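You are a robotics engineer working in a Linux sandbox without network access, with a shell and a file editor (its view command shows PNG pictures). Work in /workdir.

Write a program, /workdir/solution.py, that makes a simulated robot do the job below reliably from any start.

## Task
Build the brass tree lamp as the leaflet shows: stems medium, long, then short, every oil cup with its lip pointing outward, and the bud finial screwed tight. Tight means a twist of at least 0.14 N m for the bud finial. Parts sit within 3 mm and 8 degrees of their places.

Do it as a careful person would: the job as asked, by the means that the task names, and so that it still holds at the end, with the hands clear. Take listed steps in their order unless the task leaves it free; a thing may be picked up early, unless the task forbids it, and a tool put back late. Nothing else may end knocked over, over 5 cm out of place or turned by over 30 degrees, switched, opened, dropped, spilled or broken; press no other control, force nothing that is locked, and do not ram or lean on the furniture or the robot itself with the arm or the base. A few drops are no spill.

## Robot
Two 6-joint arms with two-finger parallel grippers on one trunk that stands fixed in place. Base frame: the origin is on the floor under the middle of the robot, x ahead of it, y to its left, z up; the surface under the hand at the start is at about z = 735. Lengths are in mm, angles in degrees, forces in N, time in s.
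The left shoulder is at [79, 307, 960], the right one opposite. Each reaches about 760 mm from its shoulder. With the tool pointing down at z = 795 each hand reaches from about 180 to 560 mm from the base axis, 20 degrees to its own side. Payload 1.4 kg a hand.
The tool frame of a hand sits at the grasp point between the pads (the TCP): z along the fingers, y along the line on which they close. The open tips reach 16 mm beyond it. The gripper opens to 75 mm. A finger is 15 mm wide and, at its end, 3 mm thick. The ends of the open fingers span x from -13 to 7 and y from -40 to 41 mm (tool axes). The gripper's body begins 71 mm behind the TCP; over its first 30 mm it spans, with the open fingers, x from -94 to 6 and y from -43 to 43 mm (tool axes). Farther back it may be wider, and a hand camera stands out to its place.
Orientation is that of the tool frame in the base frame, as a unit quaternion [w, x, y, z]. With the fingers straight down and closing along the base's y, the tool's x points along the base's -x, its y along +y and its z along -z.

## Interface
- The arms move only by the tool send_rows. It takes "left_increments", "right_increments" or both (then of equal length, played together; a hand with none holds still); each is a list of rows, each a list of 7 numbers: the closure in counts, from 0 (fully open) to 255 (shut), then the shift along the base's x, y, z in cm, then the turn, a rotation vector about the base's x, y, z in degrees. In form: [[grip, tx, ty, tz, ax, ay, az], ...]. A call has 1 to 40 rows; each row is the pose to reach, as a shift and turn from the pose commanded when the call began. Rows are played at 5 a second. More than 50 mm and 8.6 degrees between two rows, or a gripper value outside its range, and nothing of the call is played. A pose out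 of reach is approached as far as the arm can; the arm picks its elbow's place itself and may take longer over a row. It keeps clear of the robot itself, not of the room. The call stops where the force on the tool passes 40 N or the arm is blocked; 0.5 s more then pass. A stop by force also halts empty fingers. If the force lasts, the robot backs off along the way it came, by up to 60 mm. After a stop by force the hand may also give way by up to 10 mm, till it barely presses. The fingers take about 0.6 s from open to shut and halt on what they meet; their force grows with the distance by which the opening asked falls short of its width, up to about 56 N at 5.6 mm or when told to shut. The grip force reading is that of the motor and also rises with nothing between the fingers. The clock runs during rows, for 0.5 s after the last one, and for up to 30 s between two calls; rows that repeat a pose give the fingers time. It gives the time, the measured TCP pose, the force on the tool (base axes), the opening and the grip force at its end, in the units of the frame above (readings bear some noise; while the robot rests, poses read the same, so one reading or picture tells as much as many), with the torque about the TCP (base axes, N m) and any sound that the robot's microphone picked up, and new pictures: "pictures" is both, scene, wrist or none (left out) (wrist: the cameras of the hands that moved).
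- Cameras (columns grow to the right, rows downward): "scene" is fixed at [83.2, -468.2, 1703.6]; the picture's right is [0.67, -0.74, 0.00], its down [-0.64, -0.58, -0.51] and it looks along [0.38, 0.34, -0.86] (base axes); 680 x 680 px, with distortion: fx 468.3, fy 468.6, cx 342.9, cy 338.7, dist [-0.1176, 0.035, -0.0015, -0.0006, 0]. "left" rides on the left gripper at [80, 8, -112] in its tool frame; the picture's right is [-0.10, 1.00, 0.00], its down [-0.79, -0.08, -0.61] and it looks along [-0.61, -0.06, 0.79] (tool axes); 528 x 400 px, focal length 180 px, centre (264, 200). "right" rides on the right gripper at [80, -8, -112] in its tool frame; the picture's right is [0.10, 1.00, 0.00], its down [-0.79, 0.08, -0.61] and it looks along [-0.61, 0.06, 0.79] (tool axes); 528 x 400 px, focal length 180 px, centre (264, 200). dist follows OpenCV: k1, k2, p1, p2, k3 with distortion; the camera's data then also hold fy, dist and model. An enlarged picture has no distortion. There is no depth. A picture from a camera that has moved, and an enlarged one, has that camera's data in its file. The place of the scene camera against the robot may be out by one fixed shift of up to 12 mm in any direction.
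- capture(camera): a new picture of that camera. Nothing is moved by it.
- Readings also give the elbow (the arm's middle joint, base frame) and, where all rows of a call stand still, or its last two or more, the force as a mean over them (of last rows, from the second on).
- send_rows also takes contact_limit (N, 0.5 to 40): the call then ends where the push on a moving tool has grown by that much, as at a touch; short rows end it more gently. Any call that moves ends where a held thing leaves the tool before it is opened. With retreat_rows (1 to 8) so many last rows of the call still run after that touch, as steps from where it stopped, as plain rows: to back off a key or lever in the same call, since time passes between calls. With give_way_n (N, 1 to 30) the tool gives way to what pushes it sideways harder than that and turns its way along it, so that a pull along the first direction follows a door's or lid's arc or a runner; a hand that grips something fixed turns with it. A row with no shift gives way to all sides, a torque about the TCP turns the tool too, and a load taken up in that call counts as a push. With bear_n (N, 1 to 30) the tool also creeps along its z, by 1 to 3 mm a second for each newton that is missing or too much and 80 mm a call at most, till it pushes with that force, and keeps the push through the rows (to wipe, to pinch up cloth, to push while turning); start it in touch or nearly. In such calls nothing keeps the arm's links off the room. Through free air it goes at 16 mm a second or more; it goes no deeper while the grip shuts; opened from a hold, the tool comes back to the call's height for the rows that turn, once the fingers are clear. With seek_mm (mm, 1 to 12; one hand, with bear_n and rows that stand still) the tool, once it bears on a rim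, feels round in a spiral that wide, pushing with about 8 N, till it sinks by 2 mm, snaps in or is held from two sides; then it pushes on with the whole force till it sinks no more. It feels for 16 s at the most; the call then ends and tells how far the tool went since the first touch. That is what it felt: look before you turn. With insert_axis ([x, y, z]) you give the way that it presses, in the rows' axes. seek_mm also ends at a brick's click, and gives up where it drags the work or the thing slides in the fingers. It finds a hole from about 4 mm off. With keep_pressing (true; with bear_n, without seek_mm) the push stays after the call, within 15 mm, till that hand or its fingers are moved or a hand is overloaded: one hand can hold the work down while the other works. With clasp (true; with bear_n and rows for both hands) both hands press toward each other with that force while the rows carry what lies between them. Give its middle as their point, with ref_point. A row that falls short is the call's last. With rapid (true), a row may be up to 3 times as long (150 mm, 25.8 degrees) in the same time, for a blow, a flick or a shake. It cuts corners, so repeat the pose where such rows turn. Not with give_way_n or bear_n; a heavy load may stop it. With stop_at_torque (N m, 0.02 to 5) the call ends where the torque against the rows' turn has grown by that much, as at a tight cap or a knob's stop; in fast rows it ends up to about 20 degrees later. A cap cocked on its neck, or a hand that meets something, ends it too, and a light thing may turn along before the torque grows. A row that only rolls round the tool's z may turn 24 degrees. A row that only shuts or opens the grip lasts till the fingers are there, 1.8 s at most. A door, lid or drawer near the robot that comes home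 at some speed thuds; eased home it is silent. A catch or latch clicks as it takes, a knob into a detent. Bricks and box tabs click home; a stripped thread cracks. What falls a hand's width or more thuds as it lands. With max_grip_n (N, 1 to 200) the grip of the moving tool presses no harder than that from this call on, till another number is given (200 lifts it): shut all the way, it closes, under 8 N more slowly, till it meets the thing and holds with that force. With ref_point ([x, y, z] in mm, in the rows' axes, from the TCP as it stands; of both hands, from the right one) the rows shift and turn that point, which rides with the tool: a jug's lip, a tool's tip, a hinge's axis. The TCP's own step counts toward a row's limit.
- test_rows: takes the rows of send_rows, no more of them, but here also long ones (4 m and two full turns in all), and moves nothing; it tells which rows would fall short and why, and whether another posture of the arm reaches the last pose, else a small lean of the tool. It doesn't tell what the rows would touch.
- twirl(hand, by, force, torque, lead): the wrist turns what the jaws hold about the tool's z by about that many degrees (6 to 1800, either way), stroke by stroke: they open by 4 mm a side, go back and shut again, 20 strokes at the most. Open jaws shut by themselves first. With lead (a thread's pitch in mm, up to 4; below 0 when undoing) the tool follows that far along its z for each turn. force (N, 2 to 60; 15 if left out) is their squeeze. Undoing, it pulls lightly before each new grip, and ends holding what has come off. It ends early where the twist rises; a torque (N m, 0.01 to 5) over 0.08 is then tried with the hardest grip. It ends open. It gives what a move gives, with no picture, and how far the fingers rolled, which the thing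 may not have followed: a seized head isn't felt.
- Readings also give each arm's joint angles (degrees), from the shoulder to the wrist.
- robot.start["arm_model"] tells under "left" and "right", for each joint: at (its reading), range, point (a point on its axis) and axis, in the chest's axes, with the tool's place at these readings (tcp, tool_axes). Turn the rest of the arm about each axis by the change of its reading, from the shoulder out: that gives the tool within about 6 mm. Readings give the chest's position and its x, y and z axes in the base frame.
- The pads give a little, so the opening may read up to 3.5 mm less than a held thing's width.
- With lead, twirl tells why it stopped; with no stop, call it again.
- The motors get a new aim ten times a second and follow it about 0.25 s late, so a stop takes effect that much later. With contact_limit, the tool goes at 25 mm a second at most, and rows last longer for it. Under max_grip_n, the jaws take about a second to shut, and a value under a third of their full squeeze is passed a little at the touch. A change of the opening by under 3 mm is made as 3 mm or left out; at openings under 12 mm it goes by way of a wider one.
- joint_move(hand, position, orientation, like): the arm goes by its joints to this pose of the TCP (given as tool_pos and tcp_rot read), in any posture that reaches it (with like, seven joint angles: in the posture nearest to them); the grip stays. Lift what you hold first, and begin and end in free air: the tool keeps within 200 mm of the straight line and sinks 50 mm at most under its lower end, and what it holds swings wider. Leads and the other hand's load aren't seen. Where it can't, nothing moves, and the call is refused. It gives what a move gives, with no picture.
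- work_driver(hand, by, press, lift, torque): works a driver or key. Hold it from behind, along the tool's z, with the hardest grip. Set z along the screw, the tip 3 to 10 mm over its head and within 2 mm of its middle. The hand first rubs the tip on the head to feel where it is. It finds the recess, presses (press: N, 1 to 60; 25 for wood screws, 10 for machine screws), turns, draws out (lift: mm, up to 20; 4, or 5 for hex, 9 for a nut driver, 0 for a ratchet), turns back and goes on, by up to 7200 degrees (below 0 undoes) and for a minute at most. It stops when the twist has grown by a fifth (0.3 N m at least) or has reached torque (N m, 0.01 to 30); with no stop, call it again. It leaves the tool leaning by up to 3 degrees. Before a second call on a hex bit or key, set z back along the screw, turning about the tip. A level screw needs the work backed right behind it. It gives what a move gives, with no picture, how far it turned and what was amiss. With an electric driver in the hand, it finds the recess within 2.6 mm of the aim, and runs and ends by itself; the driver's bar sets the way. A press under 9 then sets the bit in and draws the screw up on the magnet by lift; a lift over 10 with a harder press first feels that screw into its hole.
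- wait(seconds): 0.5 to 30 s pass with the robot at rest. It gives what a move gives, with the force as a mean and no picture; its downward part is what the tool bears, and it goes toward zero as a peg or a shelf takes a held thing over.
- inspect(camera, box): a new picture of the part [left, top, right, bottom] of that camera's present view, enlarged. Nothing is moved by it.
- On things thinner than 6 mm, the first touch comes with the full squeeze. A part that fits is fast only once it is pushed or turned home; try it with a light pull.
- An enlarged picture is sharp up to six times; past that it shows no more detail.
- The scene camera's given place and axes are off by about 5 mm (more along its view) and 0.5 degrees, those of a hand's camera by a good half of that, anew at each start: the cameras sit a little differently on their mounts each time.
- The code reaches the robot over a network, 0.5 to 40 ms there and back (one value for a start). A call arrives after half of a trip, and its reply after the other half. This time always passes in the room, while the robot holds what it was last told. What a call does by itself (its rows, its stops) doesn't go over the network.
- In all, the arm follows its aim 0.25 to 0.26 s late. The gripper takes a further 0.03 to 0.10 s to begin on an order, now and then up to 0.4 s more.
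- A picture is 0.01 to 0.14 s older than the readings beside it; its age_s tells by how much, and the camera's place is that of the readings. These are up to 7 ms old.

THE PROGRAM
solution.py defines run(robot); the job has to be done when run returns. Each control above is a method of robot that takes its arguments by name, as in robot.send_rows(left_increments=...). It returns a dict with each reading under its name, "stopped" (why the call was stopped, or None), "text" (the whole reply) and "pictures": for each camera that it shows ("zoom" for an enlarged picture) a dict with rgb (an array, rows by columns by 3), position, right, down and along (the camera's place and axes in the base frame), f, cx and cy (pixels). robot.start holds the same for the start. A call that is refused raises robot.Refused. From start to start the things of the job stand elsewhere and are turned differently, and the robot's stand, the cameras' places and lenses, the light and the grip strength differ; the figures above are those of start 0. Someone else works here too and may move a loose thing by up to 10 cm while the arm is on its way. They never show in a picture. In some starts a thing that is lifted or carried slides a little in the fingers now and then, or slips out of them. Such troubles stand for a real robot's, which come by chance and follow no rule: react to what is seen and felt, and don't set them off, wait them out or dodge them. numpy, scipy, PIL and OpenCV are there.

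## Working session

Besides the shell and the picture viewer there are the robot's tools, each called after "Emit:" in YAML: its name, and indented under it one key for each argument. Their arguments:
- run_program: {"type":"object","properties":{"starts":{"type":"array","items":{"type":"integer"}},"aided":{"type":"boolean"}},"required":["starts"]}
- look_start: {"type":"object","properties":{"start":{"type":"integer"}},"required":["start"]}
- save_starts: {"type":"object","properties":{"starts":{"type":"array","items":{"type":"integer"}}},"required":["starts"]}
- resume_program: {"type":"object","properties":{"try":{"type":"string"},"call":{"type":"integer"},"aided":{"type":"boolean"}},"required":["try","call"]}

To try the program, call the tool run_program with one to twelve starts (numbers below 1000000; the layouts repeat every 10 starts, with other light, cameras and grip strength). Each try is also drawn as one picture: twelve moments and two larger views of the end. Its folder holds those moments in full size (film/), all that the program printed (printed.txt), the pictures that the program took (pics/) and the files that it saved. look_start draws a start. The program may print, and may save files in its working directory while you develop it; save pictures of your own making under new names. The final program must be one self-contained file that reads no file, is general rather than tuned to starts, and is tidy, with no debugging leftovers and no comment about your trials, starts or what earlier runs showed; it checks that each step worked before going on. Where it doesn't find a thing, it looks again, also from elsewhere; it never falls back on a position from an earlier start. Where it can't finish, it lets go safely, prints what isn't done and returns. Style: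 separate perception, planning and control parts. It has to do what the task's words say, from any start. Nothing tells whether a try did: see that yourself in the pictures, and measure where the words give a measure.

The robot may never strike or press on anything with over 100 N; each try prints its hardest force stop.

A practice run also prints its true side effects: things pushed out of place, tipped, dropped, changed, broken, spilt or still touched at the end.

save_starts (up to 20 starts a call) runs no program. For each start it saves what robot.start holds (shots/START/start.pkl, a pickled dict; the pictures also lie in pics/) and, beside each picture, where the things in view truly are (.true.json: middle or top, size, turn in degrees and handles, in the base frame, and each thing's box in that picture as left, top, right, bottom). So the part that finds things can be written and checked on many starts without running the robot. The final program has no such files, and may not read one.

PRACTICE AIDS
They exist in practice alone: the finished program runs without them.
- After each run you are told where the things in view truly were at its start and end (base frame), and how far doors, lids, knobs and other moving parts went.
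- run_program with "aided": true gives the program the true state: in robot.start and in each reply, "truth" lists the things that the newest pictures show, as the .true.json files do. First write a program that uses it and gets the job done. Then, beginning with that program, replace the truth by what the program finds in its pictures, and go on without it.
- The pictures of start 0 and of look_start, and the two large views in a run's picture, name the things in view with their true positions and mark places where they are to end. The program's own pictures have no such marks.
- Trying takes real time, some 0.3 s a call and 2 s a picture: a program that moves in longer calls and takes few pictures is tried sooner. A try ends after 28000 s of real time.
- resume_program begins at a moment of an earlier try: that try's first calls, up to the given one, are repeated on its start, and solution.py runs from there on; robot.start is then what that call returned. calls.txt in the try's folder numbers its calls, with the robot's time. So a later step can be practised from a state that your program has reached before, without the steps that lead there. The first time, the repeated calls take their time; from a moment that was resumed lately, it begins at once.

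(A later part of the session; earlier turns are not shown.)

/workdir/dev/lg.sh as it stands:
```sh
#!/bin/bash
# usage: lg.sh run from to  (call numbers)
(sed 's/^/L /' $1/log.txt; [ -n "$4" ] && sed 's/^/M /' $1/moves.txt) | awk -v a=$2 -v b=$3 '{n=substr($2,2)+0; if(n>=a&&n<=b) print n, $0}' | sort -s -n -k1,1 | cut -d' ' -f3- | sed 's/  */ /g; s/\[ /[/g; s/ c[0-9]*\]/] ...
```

Emit:
run_program:
  starts: [30,31,33,34,36,38]
  aided: true

```text
start 30: the program ran to its end; ended at 2076 s after 1442 calls; force stops 0; side effects: none; picture: runs/018_start30/film.png
truly, at the start (base frame, mm): medium lamp stem middle [669.0, -376.0, 757.0], turned -153.0 degrees; four-armed crown middle [520.0, 140.0, 759.0], turned -90.0 degrees; brass oil cup middle [391.0, 344.0, 760.0], turned 2.0 degrees; brass oil cup middle [487.0, 366.0, 760.0], turned 100.0 degrees; brass oil cup middle [561.0, 360.0, 760.0], turned 110.0 degrees; brass oil cup middle [390.0, 212.0, 760.0], turned 175.0 degrees; long lamp stem middle [637.0, -515.0, 750.0], turned 88.0 degrees; three-armed crown middle [428.0, -476.0, 759.0], turned -12.0 degrees; brass oil cup middle [360.0, 303.0, 751.0], turned 46.0 degrees; brass oil cup middle [486.0, 275.0, 760.0], turned -110.0 degrees; brass oil cup middle [563.0, 272.0, 760.0], turned -30.0 degrees; short lamp stem middle [551.0, -473.0, 761.0], turned -163.0 degrees; bud finial middle [672.0, -294.0, 748.0], turned -57.0 degrees; lamp foot middle [478.0, -260.0, 863.0], turned -90.0 degrees; lamp work board middle [488.0, -330.0, 747.0], turned -90.0 degrees; green school t-shirt middle [423.0, 561.0, 769.0], its own corners (two of the hem, then the upper outer ends) [[436.0, 528.0, 745.0], [440.0, 554.0, 740.0], [508.0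, 619.0, 740.0], [321.0, 534.0, 740.0]], the middle of its top edge [405.0, 605.0, 741.0], 22% lying open
truly, at the end (base frame, mm): medium lamp stem middle [481.0, -262.0, 809.0], turned -155.0 degrees; four-armed crown middle [481.0, -261.0, 843.0], turned 176.0 degrees; brass oil cup middle [418.0, -319.0, 848.0], turned -132.0 degrees; brass oil cup middle [544.0, -269.0, 932.0], turned -8.0 degrees; brass oil cup middle [458.0, -205.0, 932.0], turned 111.0 degrees; brass oil cup middle [546.0, -205.0, 848.0], turned 36.0 degrees; long lamp stem middle [481.0, -261.0, 885.0], turned -112.0 degrees; three-armed crown middle [476.0, -249.0, 927.0], turned 23.0 degrees; brass oil cup middle [443.0, -311.0, 932.0], turned -127.0 degrees; brass oil cup middle [426.0, -197.0, 848.0], turned 130.0 degrees; brass oil cup middle [538.0, -326.0, 848.0], turned -51.0 degrees; short lamp stem middle [482.0, -261.0, 953.0], turned 178.0 degrees; bud finial middle [482.0, -262.0, 993.0], turned 177.0 degrees; green school t-shirt middle [423.0, 561.0, 769.0], its own corners (two of the hem, then the upper outer ends) [[436.0, 528.0, 745.0], [440.0, 554.0, 740.0], [508.0, 619.0, 740.0], [321.0, 534.0, 740.0]], the middle of its top edge [405.0, 605.0, 741.0], 22% lying open; washing basket middle [420.0, 555.0, 780.0], turned 0.0 degrees; lamp parts board middle [488.0, 230.0, 741.0], turned -90.0 degrees
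Setback in setting a cup on the four-armed crown: the oil cup is not under the hand
Setback in setting a cup on the four-armed crown: no way to take the oil cup
Setback in setting a cup on the four-armed crown: the oil cup is not where it was
Setback in setting a cup on the four-armed crown: no oil cup is to be found
Setback in setting a cup on the four-armed crown: no oil cup is to be found
Setback in setting a cup on the four-armed crown: no oil cup is to be found
Setback in setting a cup on the four-armed crown: no oil cup is to be found
Setback in setting a cup on the four-armed crown: the oil cup is not where it was
Setback in setting a cup on the four-armed crown: no way to take the oil cup
Setback in setting a cup on the four-armed crown: the oil cup is not where it was
Setback in setting a cup on the four-armed crown: no way to take the oil cup
Not done: setting a cup on the four-armed crown; checking the cups

start 31: the program ran to its end; ended at 1181 s after 860 calls; force stops 0; side effects: none; picture: runs/018_start31/film.png
truly, at the start (base frame, mm): medium lamp stem middle [626.0, -260.0, 757.0], turned 176.0 degrees; four-armed crown middle [499.0, 242.0, 759.0], turned -90.0 degrees; brass oil cup middle [396.0, 462.0, 760.0], turned 60.0 degrees; brass oil cup middle [467.0, 468.0, 760.0], turned 100.0 degrees; brass oil cup middle [541.0, 463.0, 760.0], turned 110.0 degrees; brass oil cup middle [378.0, 207.0, 760.0], turned 30.0 degrees; long lamp stem middle [516.0, -315.0, 777.0], turned 2.0 degrees; three-armed crown middle [405.0, -378.0, 759.0], turned -77.0 degrees; brass oil cup middle [381.0, 315.0, 760.0], turned 158.0 degrees; brass oil cup middle [378.0, 381.0, 760.0], turned 0.0 degrees; brass oil cup middle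 [542.0, 374.0, 760.0], turned -30.0 degrees; short lamp stem middle [558.0, -461.0, 751.0], turned -176.0 degrees; bud finial middle [588.0, -143.0, 760.0], turned -126.0 degrees; washing basket middle [420.0, 655.0, 780.0], turned 0.0 degrees; green school t-shirt middle [423.0, 661.0, 769.0], its own corners (two of the hem, then the upper outer ends) [[436.0, 628.0, 745.0], [440.0, 654.0, 740.0], [508.0, 719.0, 740.0], [321.0, 634.0, 740.0]], the middle of its top edge [405.0, 705.0, 741.0], 22% lying open; lamp parts board middle [467.0, 332.0, 741.0], turned -90.0 degrees
truly, at the end (base frame, mm): medium lamp stem middle [476.0, -161.0, 809.0], turned -165.0 degrees; four-armed crown middle [476.0, -160.0, 843.0], turned 179.0 degrees; brass oil cup middle [538.0, -160.0, 932.0], turned -1.0 degrees; brass oil cup middle [447.0, -108.0, 932.0], turned 120.0 degrees; brass oil cup middle [444.0, -214.0, 932.0], turned -125.0 degrees; brass oil cup middle [538.0, -101.0, 848.0], turned 47.0 degrees; long lamp stem middle [477.0, -160.0, 885.0], turned 13.0 degrees; three-armed crown middle [470.0, -148.0, 927.0], turned 29.0 degrees; brass oil cup middle [416.0, -99.0, 848.0], turned 133.0 degrees; brass oil cup middle [536.0, -222.0, 848.0], turned -48.0 degrees; brass oil cup middle [415.0, -220.0, 848.0], turned -130.0 degrees; short lamp stem middle [476.0, -161.0, 953.0], turned 105.0 degrees; bud finial middle [477.0, -160.0, 993.0], turned 93.0 degrees; lamp parts board middle [467.0, 332.0, 741.0], turned -90.0 degrees; leaflet middle [662.0, 307.0, 882.0], turned -90.0 degrees; lamp work board middle [488.0, -230.0, 747.0], turned -90.0 degrees
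Setback in fitting the medium stem: the medium stem slipped out of the fingers
Setback in fitting the long stem: the long stem slipped out of the fingers
The lamp is built and the finial is tight.

start 33: the program ran to its end; ended at 1666 s after 1274 calls; force stops 0; side effects: none; picture: runs/018_start33/film.png
truly, at the start (base frame, mm): medium lamp stem middle [622.0, -316.0, 757.0], turned 39.0 degrees; four-armed crown middle [520.0, 90.0, 759.0], turned -90.0 degrees; brass oil cup middle [370.0, 315.0, 760.0], turned -172.0 degrees; brass oil cup middle [455.0, 308.0, 760.0], turned 136.0 degrees; brass oil cup middle [561.0, 310.0, 760.0], turned 110.0 degrees; brass oil cup middle [389.0, 61.0, 760.0], turned 163.0 degrees; long lamp stem middle [592.0, -483.0, 777.0], turned 171.0 degrees; three-armed crown middle [461.0, -531.0, 759.0], turned -69.0 degrees; brass oil cup middle [349.0, 203.0, 747.0], turned -76.0 degrees; brass oil cup middle [469.0, 209.0, 760.0], turned 148.0 degrees; brass oil cup middle [563.0, 222.0, 760.0], turned -30.0 degrees; short lamp stem middle [573.0, -540.0, 761.0], turned -90.0 degrees; bud finial middle [573.0, -220.0, 773.0], turned -90.0 degrees; lamp foot middle [478.0, -310.0, 863.0], turned -90.0 degrees; green school t-shirt middle [423.0, 511.0, 769.0], its own corners (two of the hem, then the upper outer ends) [[436.0, 478.0, 745.0], [440.0, 504.0, 740.0], [508.0, 569.0, 740.0], [321.0, 484.0, 740.0]], the middle of its top edge [405.0, 555.0, 741.0], 22% lying open; washing basket middle [420.0, 505.0, 780.0], turned 0.0 degrees
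truly, at the end (base frame, mm): medium lamp stem middle [482.0, -310.0, 809.0], turned 103.0 degrees; four-armed crown middle [482.0, -310.0, 843.0], turned -178.0 degrees; brass oil cup middle [453.0, -254.0, 932.0], turned 118.0 degrees; brass oil cup middle [421.0, -252.0, 848.0], turned 137.0 degrees; brass oil cup middle [545.0, -310.0, 932.0], turned 0.0 degrees; brass oil cup middle [544.0, -368.0, 848.0], turned -46.0 degrees; long lamp stem middle [483.0, -309.0, 885.0], turned -176.0 degrees; three-armed crown middle [497.0, -310.0, 927.0], turned -91.0 degrees; brass oil cup middle [450.0, -362.0, 932.0], turned -126.0 degrees; brass oil cup middle [541.0, -246.0, 848.0], turned 48.0 degrees; brass oil cup middle [423.0, -371.0, 848.0], turned -138.0 degrees; short lamp stem middle [483.0, -310.0, 953.0], turned -45.0 degrees; bud finial middle [482.0, -310.0, 993.0], turned 59.0 degrees; green school t-shirt middle [423.0, 511.0, 769.0], its own corners (two of the hem, then the upper outer ends) [[436.0, 478.0, 745.0], [440.0, 504.0, 740.0], [508.0, 569.0, 740.0], [321.0, 484.0, 740.0]], the middle of its top edge [405.0, 555.0, 741.0], 22% lying open; washing basket middle [420.0, 505.0, 780.0], turned 0.0 degrees; lamp foot middle [482.0, -310.0, 863.0], turned -90.0 degrees
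Setback in setting a cup on the four-armed crown: the oil cup is not under the hand
Setback in setting a cup on the four-armed crown: the oil cup is not under the hand
Setback in setting a cup on the four-armed crown: the oil cup is not where it was
Setback in setting a cup on the three-armed crown: the oil cup is not where it was
Setback in setting a cup on the three-armed crown: the oil cup slipped out of the fingers
Setback in setting a cup on the three-armed crown: the oil cup did not stay in its place
Setback in setting a cup on the three-armed crown: the oil cup slipped out of the fingers
Setback in setting a cup on the three-armed crown: the oil cup and its place are not to be seen
Setback in setting a cup on the three-armed crown: the oil cup slipped out of the fingers
Setback in setting a cup on the three-armed crown: the oil cup does not go into its place
Setback in setting a cup on the three-armed crown: the oil cup is not under the hand
Setback in setting a cup on the three-armed crown: the oil cup is not where it was
The lamp is built and the finial is tight.

start 34: the program ran to its end; ended at 1164 s after 863 calls; force stops 0; side effects: none; picture: runs/018_start34/film.png
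truly, at the start (base frame, mm): medium lamp stem middle [637.0, -380.0, 757.0], turned -36.0 degrees; four-armed crown middle [452.0, 62.0, 759.0], turned 97.0 degrees; brass oil cup middle [352.0, 372.0, 747.0], turned -95.0 degrees; brass oil cup middle [487.0, 366.0, 760.0], turned 100.0 degrees; brass oil cup middle [561.0, 360.0, 760.0], turned 110.0 degrees; brass oil cup middle [380.0, 196.0, 760.0], turned 120.0 degrees; long lamp stem middle [560.0, -467.0, 777.0], turned 139.0 degrees; three-armed crown middle [407.0, -448.0, 759.0], turned -179.0 degrees; brass oil cup middle [343.0, 275.0, 747.0], turned 168.0 degrees; brass oil cup middle [486.0, 275.0, 760.0], turned -110.0 degrees; brass oil cup middle [563.0, 272.0, 760.0], turned -30.0 degrees; short lamp stem middle [547.0, -548.0, 751.0], turned 167.0 degrees; bud finial middle [625.0, -298.0, 748.0], turned 122.0 degrees; lamp foot middle [478.0, -260.0, 863.0], turned -90.0 degrees; green school t-shirt middle [423.0, 561.0, 769.0], its own corners (two of the hem, then the upper outer ends) [[436.0, 528.0, 745.0], [440.0, 554.0, 740.0], [508.0, 619.0, 740.0], [321.0, 534.0, 740.0]], the middle of its top edge [405.0, 605.0, 741.0], 22% lying open; washing basket middle [420.0, 555.0, 780.0], turned 0.0 degrees
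truly, at the end (base frame, mm): medium lamp stem middle [482.0, -260.0, 809.0], turned -41.0 degrees; four-armed crown middle [482.0, -260.0, 843.0], turned 89.0 degrees; brass oil cup middle [450.0, -312.0, 932.0], turned -122.0 degrees; brass oil cup middle [420.0, -319.0, 848.0], turned -137.0 degrees; brass oil cup middle [453.0, -205.0, 932.0], turned 119.0 degrees; brass oil cup middle [544.0, -199.0, 848.0], turned 46.0 degrees; long lamp stem middle [482.0, -260.0, 885.0], turned 92.0 degrees; three-armed crown middle [496.0, -260.0, 927.0], turned -92.0 degrees; brass oil cup middle [544.0, -261.0, 932.0], turned -4.0 degrees; brass oil cup middle [423.0, -199.0, 848.0], turned 132.0 degrees; brass oil cup middle [542.0, -321.0, 848.0], turned -49.0 degrees; short lamp stem middle [482.0, -260.0, 953.0], turned 129.0 degrees; bud finial middle [482.0, -260.0, 993.0], turned -80.0 degrees; green school t-shirt middle [423.0, 561.0, 769.0], its own corners (two of the hem, then the upper outer ends) [[436.0, 528.0, 745.0], [440.0, 554.0, 740.0], [508.0, 619.0, 740.0], [321.0, 534.0, 740.0]], the middle of its top edge [405.0, 605.0, 741.0], 22% lying open; washing basket middle [420.0, 555.0, 780.0], turned 0.0 degrees; lamp work board middle [488.0, -330.0, 747.0], turned -90.0 degrees
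Setback in setting a cup on the four-armed crown: the oil cup is not where it was
Setback in fitting the short stem: the short stem is not where it was
The lamp is built and the finial is tight.

start 36: the program ran to its end; ended at 2952 s after 2121 calls; force stops 0; side effects: none; picture: runs/018_start36/film.png
truly, at the start (base frame, mm): medium lamp stem middle [646.0, -322.0, 757.0], turned -5.0 degrees; four-armed crown middle [520.0, 140.0, 759.0], turned -90.0 degrees; brass oil cup middle [406.0, 339.0, 760.0], turned 150.0 degrees; brass oil cup middle [487.0, 366.0, 760.0], turned 100.0 degrees; brass oil cup middle [561.0, 360.0, 760.0], turned 110.0 degrees; brass oil cup middle [393.0, 112.0, 760.0], turned -15.0 degrees; long lamp stem middle [573.0, -425.0, 777.0], turned -90.0 degrees; three-armed crown middle [448.0, -499.0, 759.0], turned -128.0 degrees; brass oil cup middle [400.0, 224.0, 760.0], turned 45.0 degrees; brass oil cup middle [486.0, 275.0, 760.0], turned -110.0 degrees; brass oil cup middle [563.0, 272.0, 760.0], turned -30.0 degrees; short lamp stem middle [573.0, -490.0, 761.0], turned -90.0 degrees; bud finial middle [669.0, -210.0, 748.0], turned -31.0 degrees; lamp foot middle [478.0, -260.0, 863.0], turned -90.0 degrees; green school t-shirt middle [423.0, 561.0, 769.0], its own corners (two of the hem, then the upper outer ends) [[436.0, 528.0, 745.0], [440.0, 554.0, 740.0], [508.0, 619.0, 740.0], [321.0, 534.0, 740.0]], the middle of its top edge [405.0, 605.0, 741.0], 22% lying open; washing basket middle [420.0, 555.0, 780.0], turned 0.0 degrees
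truly, at the end (base frame, mm): medium lamp stem middle [478.0, -262.0, 809.0], turned -44.0 degrees; four-armed crown middle [478.0, -263.0, 843.0], turned 166.0 degrees; brass oil cup middle [404.0, -307.0, 848.0], turned -152.0 degrees; brass oil cup middle [462.0, -204.0, 932.0], turned 104.0 degrees; brass oil cup middle [435.0, -305.0, 932.0], turned -131.0 degrees; brass oil cup middle [552.0, -218.0, 848.0], turned 32.0 degrees; long lamp stem middle [478.0, -262.0, 885.0], turned -76.0 degrees; three-armed crown middle [491.0, -266.0, 927.0], turned -105.0 degrees; brass oil cup middle [279.0, -627.0, 747.0], turned -65.0 degrees; brass oil cup middle [536.0, -278.0, 932.0], turned -18.0 degrees; brass oil cup middle [522.0, -335.0, 848.0], turned -61.0 degrees; short lamp stem middle [478.0, -262.0, 953.0], turned -85.0 degrees; bud finial middle [478.0, -262.0, 993.0], turned -104.0 degrees; green school t-shirt middle [423.0, 561.0, 769.0], its own corners (two of the hem, then the upper outer ends) [[436.0, 528.0, 745.0], [440.0, 554.0, 740.0], [508.0, 619.0, 740.0], [321.0, 534.0, 740.0]], the middle of its top edge [405.0, 605.0, 741.0], 22% lying open; washing basket middle [420.0, 555.0, 780.0], turned 0.0 degrees; lamp foot middle [478.0, -262.0, 863.0], turned -99.0 degrees
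Setback in fitting the medium stem: the medium stem slipped out of the fingers
Setback in fitting the four-armed crown: the bud finial is not where it was
Setback in setting a cup on the three-armed crown: the oil cup is not where it was
Setback in fitting the bud finial: a pose is out of reach
Setback in setting a cup on the four-armed crown: the oil cup does not go into its place
Setback in setting a cup on the four-armed crown: the cup does not sit well in the fingers
Setback in setting a cup on the four-armed crown: the cup does not sit well in the fingers
Setback in setting a cup on the four-armed crown: the cup does not sit well in the fingers
Setback in setting a cup on the four-armed crown: the cup does not sit well in the fingers
Setback in setting a cup on the four-armed crown: the cup does not sit well in the fingers
Setback in setting a cup on the four-armed crown: the cup does not sit well in the fingers
Setback in setting a cup on the four-armed crown: the cup does not sit well in the fingers
Setback in setting a cup on the four-armed crown: the oil cup slipped out of the fingers
Not done: setting a cup on the four-armed crown; setting a cup on the three-armed crown; checking the cups

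start 38: the program ran to its end; ended at 1758 s after 1288 calls; force stops 0; side effects: none; picture: runs/018_start38/film.png
truly, at the start (base frame, mm): medium lamp stem middle [646.0, -233.0, 753.0], turned 91.0 degrees; four-armed crown middle [516.0, 241.0, 759.0], turned -87.0 degrees; brass oil cup middle [401.0, 456.0, 760.0], turned 63.0 degrees; brass oil cup middle [472.0, 465.0, 760.0], turned 103.0 degrees; brass oil cup middle [546.0, 463.0, 760.0], turned 113.0 degrees; brass oil cup middle [380.0, 192.0, 760.0], turned 157.0 degrees; long lamp stem middle [482.0, -424.0, 777.0], turned 86.0 degrees; three-armed crown middle [451.0, -323.0, 759.0], turned -180.0 degrees; brass oil cup middle [380.0, 330.0, 760.0], turned 51.0 degrees; brass oil cup middle [475.0, 374.0, 760.0], turned -107.0 degrees; brass oil cup middle [552.0, 375.0, 760.0], turned -27.0 degrees; short lamp stem middle [573.0, -390.0, 761.0], turned -90.0 degrees; bud finial middle [654.0, -175.0, 748.0], turned -111.0 degrees; lamp foot middle [478.0, -160.0, 863.0], turned -90.0 degrees; washing basket middle [420.0, 655.0, 780.0], turned 0.0 degrees; green school t-shirt middle [423.0, 661.0, 769.0], its own corners (two of the hem, then the upper outer ends) [[436.0, 628.0, 745.0], [440.0, 654.0, 740.0], [508.0, 719.0, 740.0], [321.0, 634.0, 740.0]], the middle of its top edge [405.0, 705.0, 741.0], 22% lying open
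truly, at the end (base frame, mm): medium lamp stem middle [474.0, -162.0, 809.0], turned 32.0 degrees; four-armed crown middle [474.0, -162.0, 843.0], turned 174.0 degrees; brass oil cup middle [420.0, -95.0, 848.0], turned 130.0 degrees; brass oil cup middle [451.0, -105.0, 932.0], turned 114.0 degrees; brass oil cup middle [436.0, -202.0, 932.0], turned 122.0 degrees; brass oil cup middle [541.0, -107.0, 848.0], turned 39.0 degrees; long lamp stem middle [475.0, -162.0, 885.0], turned 103.0 degrees; three-armed crown middle [465.0, -173.0, 927.0], turned 142.0 degrees; brass oil cup middle [535.0, -169.0, 932.0], turned -7.0 degrees; brass oil cup middle [409.0, -217.0, 848.0], turned -134.0 degrees; brass oil cup middle [528.0, -229.0, 848.0], turned -53.0 degrees; short lamp stem middle [474.0, -162.0, 953.0], turned -27.0 degrees; bud finial middle [474.0, -162.0, 993.0], turned 45.0 degrees; lamp parts board middle [480.0, 329.0, 741.0], turned -87.0 degrees; leaflet middle [674.0, 321.0, 882.0], turned -88.0 degrees; lamp work board middle [488.0, -230.0, 747.0], turned -90.0 degrees
Setback in fitting the four-armed crown: the four-armed crown needs another grasp
Setback in setting a cup on the four-armed crown: the oil cup is not under the hand
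Setback in setting a cup on the four-armed crown: the fingers met something on the way to the oil cup
Setback in setting a cup on the three-armed crown: the oil cup is not where it was
Setback in setting a cup on the three-armed crown: no way to take the oil cup
Setback in setting a cup on the three-armed crown: no way to take the oil cup
Setback in setting a cup on the three-armed crown: no oil cup is to be found
Setback in setting a cup on the three-armed crown: no oil cup is to be found
Setback in setting a cup on the three-armed crown: no way to take the oil cup
Setback in setting a cup on the three-armed crown: the oil cup is not where it was
Setback in setting a cup on the three-armed crown: no way to take the oil cup
Not done: setting a cup on the three-armed crown; checking the cups
```

```bash
cd /workdir; for s in 30 38 36; do echo "=== $s"; grep "SETBACK\|CKPT" runs/018_start$s/log.txt | grep -v "CKPT stroke" | cut -c1-130 | awk '{printf "%s | ", $0} END{print ""}' | sed 's/==== CKPT//g; s/setting a cup on the/cup/g; s/ c[0-9]*\]/]/g' | cut -c1-3500; done
```

```text
=== 30
[0 0s]  finding the parts | [61 92s]  fitting the medium stem | [143 196s]  fitting the four-armed crown | [201 268s]  cup four-armed crown | [260 338s]  cup four-armed crown | [265 344s] SETBACK the oil cup is not under the hand  | [265 344s]  cup four-armed crown | [336 426s]  cup four-armed crown | [387 489s]  cup four-armed crown | [449 570s]  fitting the long stem | [503 640s]  fitting the three-armed crown | [535 678s]  cup three-armed crown | [592 744s]  cup three-armed crown | [646 809s]  cup three-armed crown | [707 884s]  fitting the short stem | [738 923s]  fitting the bud finial | [776 975s]  tightening the finial | [933 1280s]  checking the cups | [959 1315s]  cup four-armed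 crown | [977 1337s] SETBACK no way to take the oil cup  | [977 1337s]  cup four-armed crown | [992 1368s] SETBACK the oil cup is not where it was  | [992 1368s]  cup four-armed crown | [1072 1475s] SETBACK no oil cup is to be found  | [1072 1475s]  cup four-armed crown | [1152 1589s] SETBACK no oil cup is to be found  | [1152 1589s]  cup four-armed crown | [1232 1703s] SETBACK no oil cup is to be found  | [1232 1703s]  cup four-armed crown | [1312 1813s] SETBACK no oil cup is to be found  | [1312 1813s]  cup four-armed crown | [1377 1915s] SETBACK the oil cup is not where it was  | [1377 1915s]  cup four-armed crown | [1396 1961s] SETBACK no way to take the oil cup  | [1396 1961s]  cup four-armed crown | [1417 2018s] SETBACK the oil cup is not where it was  | [1417 2018s]  cup four-armed crown | [1441 2070s] SETBACK no way to take the oil cup  | 
=== 38
[0 0s]  finding the parts | [61 102s]  fitting the medium stem | [121 173s]  fitting the four-armed crown | [147 212s] SETBACK the four-armed crown needs another grasp  | [147 212s]  fitting the four-armed crown | [208 284s]  cup four-armed crown | [263 346s]  cup four-armed crown | [315 407s]  cup four-armed crown | [375 477s]  cup four-armed crown | [380 485s] SETBACK the oil cup is not under the hand  | [380 485s]  cup four-armed crown | [453 562s]  fitting the long stem | [484 596s]  fitting the three-armed crown | [525 637s]  cup three-armed crown | [579 694s]  cup three-armed crown | [635 759s]  cup three-armed crown | [692 829s]  fitting the short stem | [733 870s]  fitting the bud finial | [765 916s]  tightening the finial | [888 1154s]  checking the cups | [914 1188s]  cup four-armed crown | [945 1231s] SETBACK the fingers met something on the way to the oil cup  | [945 1231s]  cup four-armed crown | [1007 1291s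]  cup three-armed crown | [1010 1294s] SETBACK the oil cup is not where it was  | [1010 1294s]  cup three-armed crown | [1058 1364s] SETBACK no way to take the oil cup  | [1058 1364s]  cup three-armed crown | [1070 1381s] SETBACK no way to take the oil cup  | [1070 1381s]  cup three-armed crown | [1150 1508s] SETBACK no oil cup is to be found  | [1150 1508s]  cup three-armed crown | [1229 1632s] SETBACK no oil cup is to be found  | [1229 1632s]  cup three-armed crown | [1247 1672s] SETBACK no way to take the oil cup  | [1247 1672s]  cup three-armed crown | [1262 1702s] SETBACK the oil cup is not where it was  | [1262 1702s]  cup three-armed crown | [1286 1750s] SETBACK no way to take the oil cup  | 
=== 36
[0 0s]  finding the parts | [61 90s]  fitting the medium stem | [70 106s] SETBACK the medium stem slipped out of the fingers  | [70 106s]  fitting the medium stem | [136 190s]  fitting the four-armed crown | [140 200s] SETBACK the bud finial is not where it was  | [140 200s]  fitting the four-armed crown | [221 307s]  cup four-armed crown | [252 348s]  cup four-armed crown | [306 411s]  cup four-armed crown | [357 478s]  cup four-armed crown | [411 539s]  fitting the long stem | [446 582s]  fitting the three-armed crown | [477 612s]  cup three-armed crown | [531 681s]  cup three-armed crown | [585 744s]  cup three-armed crown | [612 787s] SETBACK the oil cup is not where it was  | [612 787s]  cup three-armed crown | [655 834s]  fitting the short stem | [692 874s]  fitting the bud finial | [717 912s] SETBACK a pose is out of reach  | [717 912s]  fitting the bud finial | [723 919s]  tightening the finial | [879 1202s]  checking the cups | [921 1266s]  cup four-armed crown | [1067 1448s] SETBACK the oil cup does not go into its place  | [1067 1448s]  cup four-armed crown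 | [1113 1522s]  cup four-armed crown | [1247 1711s] SETBACK the cup does not sit well in the fingers  | [1247 1711s]  cup four-armed crown | [1372 1886s] SETBACK the cup does not sit well in the fingers  | [1372 1886s]  cup four-armed crown | [1491 2047s] SETBACK the cup does not sit well in the fingers  | [1491 2047s]  cup four-armed crown | [1616 2222s] SETBACK the cup does not sit well in the fingers  | [1616 2222s]  cup four-armed crown | [1747 2416s] SETBACK the cup does not sit well in the fingers  | [1747 2416s]  cup four-armed crown | [1862 2592s] SETBACK the cup does not sit well in the fingers  | [1862 2592s]  cup four-armed crown | [1987 2758s] SETBACK the cup does not sit well in the fingers  | [1987 2758s]  cup four-armed crown | [2117 2945s] SETBACK the oil cup slipped out of the fingers  | 
```

View /workdir/runs/018_start30/film.png

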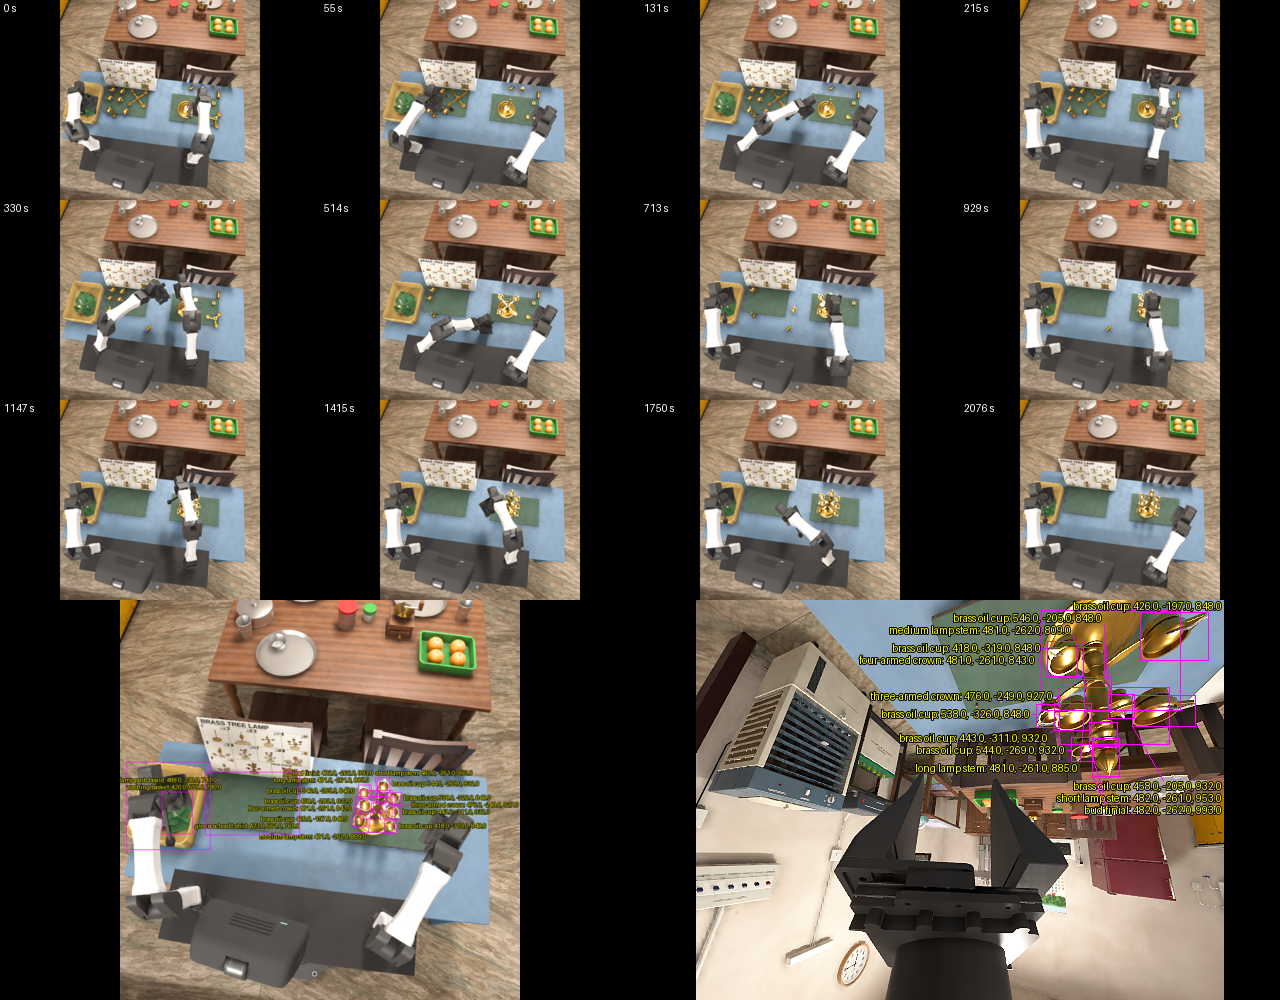

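```bash
cd /workdir; dev/lg.sh runs/018_start30 900 962; echo; dev/lg.sh runs/018_start38 865 916; echo;  dev/lg.sh runs/018_start36 850 922
```

```text
[900 1246s] twist [0.13 -0.53 1.81 0.03 2.16 -0.21] [0.03 -0.01 0.24] w 25.8
[901 1247s] twist [0.11 -0.4 1.95 0.5 1.94 -0.18] [-0.04 0.04 0.24] w 25.8
[902 1248s] twist [0.01 -0.46 2.06 0.86 1.13 0.25] [0.05 0.24 0.22] w 25.5
[907 1255s] grip 0.80 0.69 [0.6 -0.58 -0.02] gap 0.9 z 966.8 w 25.5
[907 1255s] ==== CKPT stroke
[908 1256s] STOPPED row 2 (right hand): the torque grew by the amount asked; the commanded pose is now the measured one
[908 1256s] stroke 153.0 STOP [0. 0. 0. 0. 0. 0.] [0.03 -0.01 -0.07]
[913 1260s] grip 0.58 0.64 [2.68 -2.01 -0.49] gap 0.2 z 966.3 w 25.2
[913 1260s] ==== CKPT stroke
[914 1261s] twist [0.09 0.01 1.84 -3.19 0.17 0.86] [0.03 -0.04 0.31] w 25.5
[915 1262s] twist [0.13 -0.15 2.09 -3.69 0.31 0.57] [0.02 0.09 0.37] w 25.5
[916 1263s] twist [0.38 -0.28 2.18 -3.6 0.93 0.38] [-0.01 0.01 0.4] w 25.5
[917 1264s] twist [0.34 -0.36 2.47 -3.82 0.84 0.6] [0.01 -0.04 0.43] w 25.5
[918 1265s] twist [0.25 -0.37 2.14 -3.96 1.43 0.53] [-0.01 0.13 0.38] w 25.8
[919 1266s] twist [0.37 -0.52 2.29 -4.11 1.92 0.86] [0.01 0.13 0.67] w 25.8
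[920 1267s] twist [0.37 -0.45 2.13 -4.09 1.48 1.] [0.04 0.26 0.7] w 26.0
[921 1268s] twist [0.35 -0.3 2.71 -3.79 1.54 0.73] [0.06 -0.11 0.37] w 26.0
[922 1269s] twist [0.35 -0.28 2.7 -3.7 2.39 0.57] [0.02 -0.2 0.39] w 26.3
[923 1270s] twist [0.54 -0.28 2.3 -3.54 2.43 0.5] [0.09 0.04 0.35] w 26.3
[924 1271s] twist [0.18 0.11 2.61 -3.31 2.05 0.83] [0.04 -0.18 0.3] w 26.3
[925 1272s] twist [0.32 0.2 2. -2.99 3.37 0.75] [0.03 0.03 0.19] w 26.0
[926 1272s] twist [0.78 -0.01 1.93 -2.6 3.28 0.67] [-0.01 0.09 0.15] w 25.8
[927 1273s] twist [0.52 0.5 2.11 -2.83 2.79 0.69] [-0.03 -0.22 0.09] w 25.8
[928 1274s] twist [0.8 0.11 2.39 -3.39 2.98 0.49] [-0.03 -0.2 0.27] w 25.5
[929 1275s] twist [0.52 0.05 2.54 -3.77 2.97 0.69] [0.07 0.14 0.44] w 25.5
[930 1276s] twist [0.26 -0.05 3.31 -3.47 3.06 0.48] [0.04 0.03 0.5] w 25.5
[933 1280s] ==== CKPT checking the cups
[935 1283s] CHECK oil cup 0.88 0.80 [-1.53 -1.7 -5.05 0.76 -0.08 2.33] base [-0.04 0.49 -5.11 0.86 0.15 1.28]
[937 1287s] CHECK oil cup 0.77 0.80 [-0.84 -3. -2.36 0.67 -0.66 0.34] base [-0.91 1.5 -4.16 0.33 -0.27 2.27]
[939 1289s] CHECK oil cup 0.23 0.87 [3.29 -1.93 -76.52 -0.42 -1.58 -1.38] base [-1.22 0.77 -5.09 1.34 -1.36 1.17]
[941 1291s] CHECK oil cup 0.00 0.95 [-0.29 0.04 -11.14 2.18 -5.07 1.65] base [0.22 0.15 -4.86 0.88 -1.18 1.56]
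[943 1294s] CHECK oil cup 0.11 0.33 [-0.56 -4.9 -108.9 -1.46 -0.05 -0.33] base [0.57 1.21 -1.56 0.2 -6.31 5.93]
[945 1297s] CHECK oil cup 0.95 0.86 [-0.69 -2.18 -2.78 0.61 -1.42 0.48] base [-0.49 -0.33 -5.57 0.86 -0.59 0.97]
[947 1299s] CHECK oil cup 0.13 0.35 [-1.85 0.48 -46.77 1.38 -0.14 0.53] base [1.04 -0.41 1.25 0.75 3.32 -1.57]
[949 1303s] CHECK oil cup 0.60 0.77 [-1.4 -3.49 -4.89 2.59 1.99 -2.] base [0.36 0.77 -8.79 4.07 -0.71 -1.19]
[951 1305s] CHECK oil cup 0.09 0.39 [-1.18 1.64 127.23 -3.43 1.51 0.78] base [1.63 -0.04 -1.08 2.06 0.08 -1.68]
[953 1307s] CHECK oil cup 0.78 0.93 [1.41 -0.38 -1.58 -0.02 -0.58 1.39] base [-0.6 -0.17 -9.03 1.56 -2.32 2.79]
[955 1309s] CHECK oil cup 0.38 0.57 [-1.57 2.01 81.96 3.67 -2.04 0.77] base [-0.67 -0.08 -7.93 3.64 -2.02 -1.38]
[957 1311s] CHECK oil cup 0.88 0.59 [-0.66 -0.52 -6.35 -3.54 2.55 -0.72] base [1.4 0.38 -2.9 1.79 -1.57 3.16]
[959 1315s] CHECK oil cup 0.74 0.85 [-1.98 2.59 -4.52 2.2 -2.35 -1.33] base [0.45 0.24 -8.98 3.26 -1.42 -0.55]
[959 1315s] ==== CKPT setting a cup on the four-armed crown

[867 1133s] grip 0.67 0.83 [-0.01 0.02 -0.15] gap 1.0 z 966.0 w 25.2
[867 1133s] ==== CKPT stroke
[868 1134s] twist [0.38 -0.07 0.84 0.08 1.06 0.93] [-0.24 0.34 0.23] w 25.2
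[869 1135s] twist [0.33 -0.01 1.1 0.07 1.5 0.34] [-0.13 -0.01 0.06] w 25.2
[870 1136s] twist [0.44 -0.06 0.79 0.16 1.03 0.45] [-0.32 0.12 0.15] w 25.2
[871 1137s] twist [0.46 -0.09 0.85 0.14 1.83 0.28] [-0.29 0.16 0.14] w 25.2
[872 1138s] twist [0.47 -0.14 1.41 0.32 1.83 0.21] [-0.14 0.08 0.1] w 25.2
[873 1138s] twist [0.55 -0.27 1.25 0.19 1.2 0.64] [-0.26 0.46 0.35] w 25.2
[874 1139s] twist [0.47 -0.19 1.08 0.15 1.46 0.07] [-0.25 0.26 0.14] w 25.2
[875 1140s] twist [0.75 -0.54 0.93 -0. 1.51 0.31] [-0.27 0.49 0.34] w 25.2
[876 1141s] twist [0.68 -0.54 1.85 0.03 2.63 0.24] [0.05 0.09 0.18] w 25.2
[877 1142s] twist [0.41 -0.56 1.78 0.06 2.84 0.16] [0.21 -0.03 0.26] w 25.2
[878 1143s] twist [0.5 -0.65 1.72 0.07 2.13 0.28] [0.28 0.2 0.29] w 25.2
[879 1144s] twist [0.45 -0.73 1.71 0.07 2.51 0.3] [0.21 0.27 0.32] w 25.2
[880 1145s] twist [0.29 -0.56 2.04 0.06 2.56 0.2] [0.35 0.16 0.36] w 25.2
[881 1146s] twist [0.24 -0.65 2.53 0.23 2.2 0.29] [0.03 0.1 0.42] w 25.2
[882 1147s] twist [0.19 -0.58 2.81 -0.01 2.22 -0.12] [0.13 0.04 0.58] w 25.2
[883 1148s] twist [0.17 -0.6 2.85 -0.36 1.32 0.25] [-0.07 0.23 0.55] w 25.4
[884 1148s] twist [-0.12 -0.39 3. -0.92 2.01 0.21] [0.21 0.05 0.53] w 25.4
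[885 1149s] twist [-0.13 -0.37 3.39 -1.7 1.78 -0.15] [0.05 0.06 0.64] w 25.4
[886 1151s] TEXT right hand out of reach, approached as far as the arm can: row 1 (row 1: the arm can't take that pose from this posture; short by 0.0 mm and 3.0 degrees)
[888 1154s] ==== CKPT checking the cups
[890 1157s] CHECK oil cup 0.68 0.86 [5.29 -1.4 -2.53 1.08 2.9 1.06] base [0.11 0.08 -6.06 -2.84 -1.22 -2.84]
[892 1160s] CHECK oil cup 0.74 0.88 [1.42 0.53 2.68 0.33 0.36 1.81] base [-0.36 -0.2 -6.08 -3.74 -1.42 -0.73]
[894 1162s] CHECK oil cup 0.57 0.93 [-5.58 -2.95 -55.58 -0.45 -1.29 -1.22] base [0.33 0.54 -5.56 -2.48 -3.64 -0.72]
[896 1164s] CHECK oil cup 0.00 0.95 [0.23 -0.08 -25.59 3.44 -10.79 1.68] base [-0.27 -0.07 -6.41 -2.74 -1.22 -1.73]
[898 1167s] CHECK oil cup 0.51 0.79 [-1.12 -1.81 -16.26 0.45 4.41 -6.64] base [0.43 5.79 -4.06 -0.3 -5.47 -1.33]
[900 1170s] CHECK oil cup 0.32 0.26 [3.76 -2.59 -137.28 -1.86 4.17 -3.6] base [-0.57 0.02 1.08 2.53 -10.89 2.7]
[902 1172s] CHECK oil cup 0.12 0.28 [4.05 3.28 -138.9 0.77 -5.17 -0.07] base [-0.64 -0.25 -0.39 0.31 -6.35 2.31]
[904 1174s] CHECK oil cup 0.88 0.93 [-2.03 -0.8 -1.99 -0.89 -1.55 1.44] base [0.35 -0.08 -5.1 -3.81 -2.3 1.61]
[906 1177s] CHECK oil cup 0.61 0.89 [-3.34 3.45 -1.43 2.5 1.65 0.5] base [0.6 -0.09 -7.37 -2.01 -0.77 -1.38]
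[908 1179s] CHECK oil cup 0.64 0.59 [0.75 -1.57 -4.9 1.56 0.12 -0.89] base [0.9 -1.1 -1.79 -0.23 0.15 3.29]
[910 1182s] CHECK oil cup 0.54 0.56 [-0.9 4.09 -19.74 -4.9 3.01 1.08] base [1.64 0.44 -0.46 -2.03 -1.43 -2.76]
[912 1184s] CHECK oil cup 0.06 0.57 [-1.15 -0.55 -28.27 -5.48 3.16 -1.58] base [-0.08 -1.04 0.33 2.66 -2.33 2.72]
[914 1188s] CHECK oil cup 0.14 0.38 [0.85 -0.95 -120.81 1.7 0.51 -0.41] base [0.89 0.77 1.48 -3.39 -3.45 4.4]
[914 1188s] ==== CKPT setting a cup on the four-armed crown

[854 1176s] grip 0.79 0.75 [-2.4 0.26 -0.22] gap -0.0 z 965.8 w 25.7
[854 1176s] ==== CKPT stroke
[855 1177s] STOPPED row 2 (right hand): the torque grew by the amount asked; the commanded pose is now the measured one
[855 1177s] stroke 153.0 STOP [0. 0. 0. 0. 0. 0.] [0.13 0.19 0.]
[860 1182s] grip 0.81 0.82 [-0.26 0.31 0.26] gap 0.3 z 966.1 w 25.4
[860 1182s] ==== CKPT stroke
[861 1183s] twist [-0.18 -0.51 1.7 -0.54 0.25 -0.13] [0.11 0.34 0.44] w 25.7
[862 1184s] twist [-0.16 -0.71 1.97 -0.48 -0.17 -0.01] [-0.22 0.67 0.57] w 25.9
[863 1185s] twist [-0.2 -0.94 1.61 0.07 0.1 -0.41] [-0.06 0.02 0.16] w 25.9
[864 1186s] twist [-0.16 -0.63 2.13 0.21 0.96 -0.01] [-0.11 0.1 0.29] w 26.2
[865 1187s] twist [0.03 -0.65 2.02 0.55 1.11 -0.03] [-0.02 0.1 0.25] w 26.2
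[866 1188s] twist [0.27 -0.62 2.17 0.68 1.15 0.04] [-0.08 0.06 0.35] w 26.2
[867 1189s] twist [0.21 -0.53 2.3 0.7 1.38 -0.01] [0.01 -0.01 0.2] w 26.2
[868 1190s] twist [0.24 -0.41 1.8 0.62 1.31 0.03] [-0.01 -0.09 0.19] w 26.2
[869 1191s] twist [0.21 -0.62 1.25 0.63 1.72 0.25] [-0.02 0.31 0.3] w 25.9
[870 1192s] twist [0.38 -0.62 1.4 1.14 1.33 0.15] [-0.01 0.19 0.05] w 25.9
[871 1193s] twist [0.34 -0.61 1.4 1.94 1.92 0.23] [0.05 0.22 0.09] w 25.4
[872 1194s] twist [0.46 -0.81 2.02 2.05 2.01 0.2] [0.12 0.23 0.19] w 25.4
[873 1194s] twist [0.26 -0.72 2.44 1.64 1.59 0.15] [0.15 0.03 0.26] w 25.4
[874 1195s] twist [0.22 -0.71 2.91 1.03 1.86 0.09] [0.09 0.08 0.39] w 25.4
[875 1196s] twist [0.07 -0.58 2.88 -0.28 1.63 0.1] [0.13 0.03 0.43] w 25.4
[876 1197s] twist [0.14 -0.42 3.3 -0.7 1.48 0.2] [0.05 0.07 0.46] w 25.4
[879 1202s] ==== CKPT checking the cups
[881 1204s] CHECK oil cup 0.54 0.78 [-6.58 -0.91 -1.63 1.76 -2.46 2.88] base [-0.04 0.41 -10.23 -4.43 -2.94 -4.49]
[883 1209s] CHECK oil cup 0.32 0.00 [1.33 -0.06 165.67 1.23 2.04 0.75] base [0. 0. 0. 5.55 1.94 6.23]
[885 1213s] CHECK oil cup 0.12 0.15 [0.3 0.83 -119.5 -6.38 -2.14 -1.84] base [0.12 -0.03 3.1 6.05 7.28 5.15]
[887 1217s] CHECK oil cup 0.76 0.86 [0.26 -0.78 1.44 -1.8 -0.57 3.92] base [-0.24 -0.59 -11.63 -7.3 -2.25 0.22]
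[889 1219s] CHECK oil cup 0.77 0.92 [1.22 -3.24 -0.29 -2.08 -2.46 5.08] base [-1.33 0.29 -11.46 -6.12 -2.2 -0.37]
[891 1223s] CHECK oil cup 0.00 0.78 [-0.53 1.48 -29.24 -12.68 -4.02 1.74] base [0.9 -1.16 -10.76 -4.83 -4.35 -2.59]
[893 1225s] CHECK oil cup 0.02 0.57 [-0.04 -3.67 -134.28 2.46 -8.51 -0.25] base [1.23 1.9 -5.6 -4.18 -1.69 -2.17]
[895 1227s] CHECK oil cup 0.00 0.95 [-1.12 0.3 -92.59 9.03 -19.01 4.62] base [0.77 -0.45 -11.42 -6.89 -1.17 -1.51]
[897 1231s] CHECK oil cup 0.04 0.21 [-0.51 0.11 -47.21 -1.06 -7.56 0.82] base [0.9 -0.31 -5.96 2.18 -5.47 5.06]
[899 1233s] CHECK oil cup 0.04 0.12 [0.87 0.67 -98.89 -1.29 -2.49 0.06] base [-0.1 -0.05 -0.73 2.09 -5.89 4.89]
[901 1236s] CHECK oil cup 0.03 0.14 [1.65 1.15 -137.24 -0.81 -0.62 -0.48] base [-0.98 0.11 2.78 1.34 -2.72 7.12]
[903 1238s] CHECK oil cup 0.00 0.00 [-0. -0. -96. -0.02 0.04 -0.02] base [0. 0. 0. -6.33 -2.52 -7.95]
[905 1240s] CHECK oil cup 0.82 0.65 [0.1 -0.27 -14.87 -3.36 -2.76 -0.17] base [0.08 -0.06 -1.73 -5.97 -10.49 2.17]
[907 1244s] CHECK oil cup 0.05 0.28 [-0.2 0.25 -90.57 2.21 -1.04 -1.14] base [0.17 -0.24 -0.29 -3.33 4.35 7.16]
[909 1248s] CHECK oil cup 0.06 0.08 [1.13 -0.05 -148.13 1.44 1.75 0.5] base [0.04 0.02 -1.28 -2.64 -4.78 5.24]
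[911 1251s] CHECK oil cup 0.58 0.19 [-4.99 1.75 -23.43 1.83 3.17 1.65] base [0.3 0.31 -0.92 -0.19 -2.88 2.39]
[913 1255s] CHECK oil cup 0.72 0.38 [1.7 0.23 -18.51 0.78 0.8 -2.82] base [0.05 -0.27 0.1 5.32 1.71 7.02]
[915 1259s] CHECK oil cup 0.33 0.28 [-1.05 1.71 -47.89 -6.21 -11.08 0.42] base [1.41 -0.64 -8.9 -3.18 -5.11 -1.87]
[917 1261s] CHECK oil cup 0.30 0.25 [-0.06 2.3 -123.98 -1.2 1.49 0.88] base [0.31 -0.41 0.07 1.16 -3.92 2.35]
[919 1263s] CHECK oil cup 0.07 0.33 [-0.29 -0.09 -91.45 -2. 3.43 0.29] base [-0.13 0.44 1.43 -2.5 6.24 1.08]
[921 1266s] CHECK oil cup 0.10 0.15 [3.26 2.32 -128.03 2.57 2.14 -1.25] base [-0.72 0.17 -0.07 -3.17 -7.72 5.31]
[921 1266s] ==== CKPT setting a cup on the four-armed crown
```

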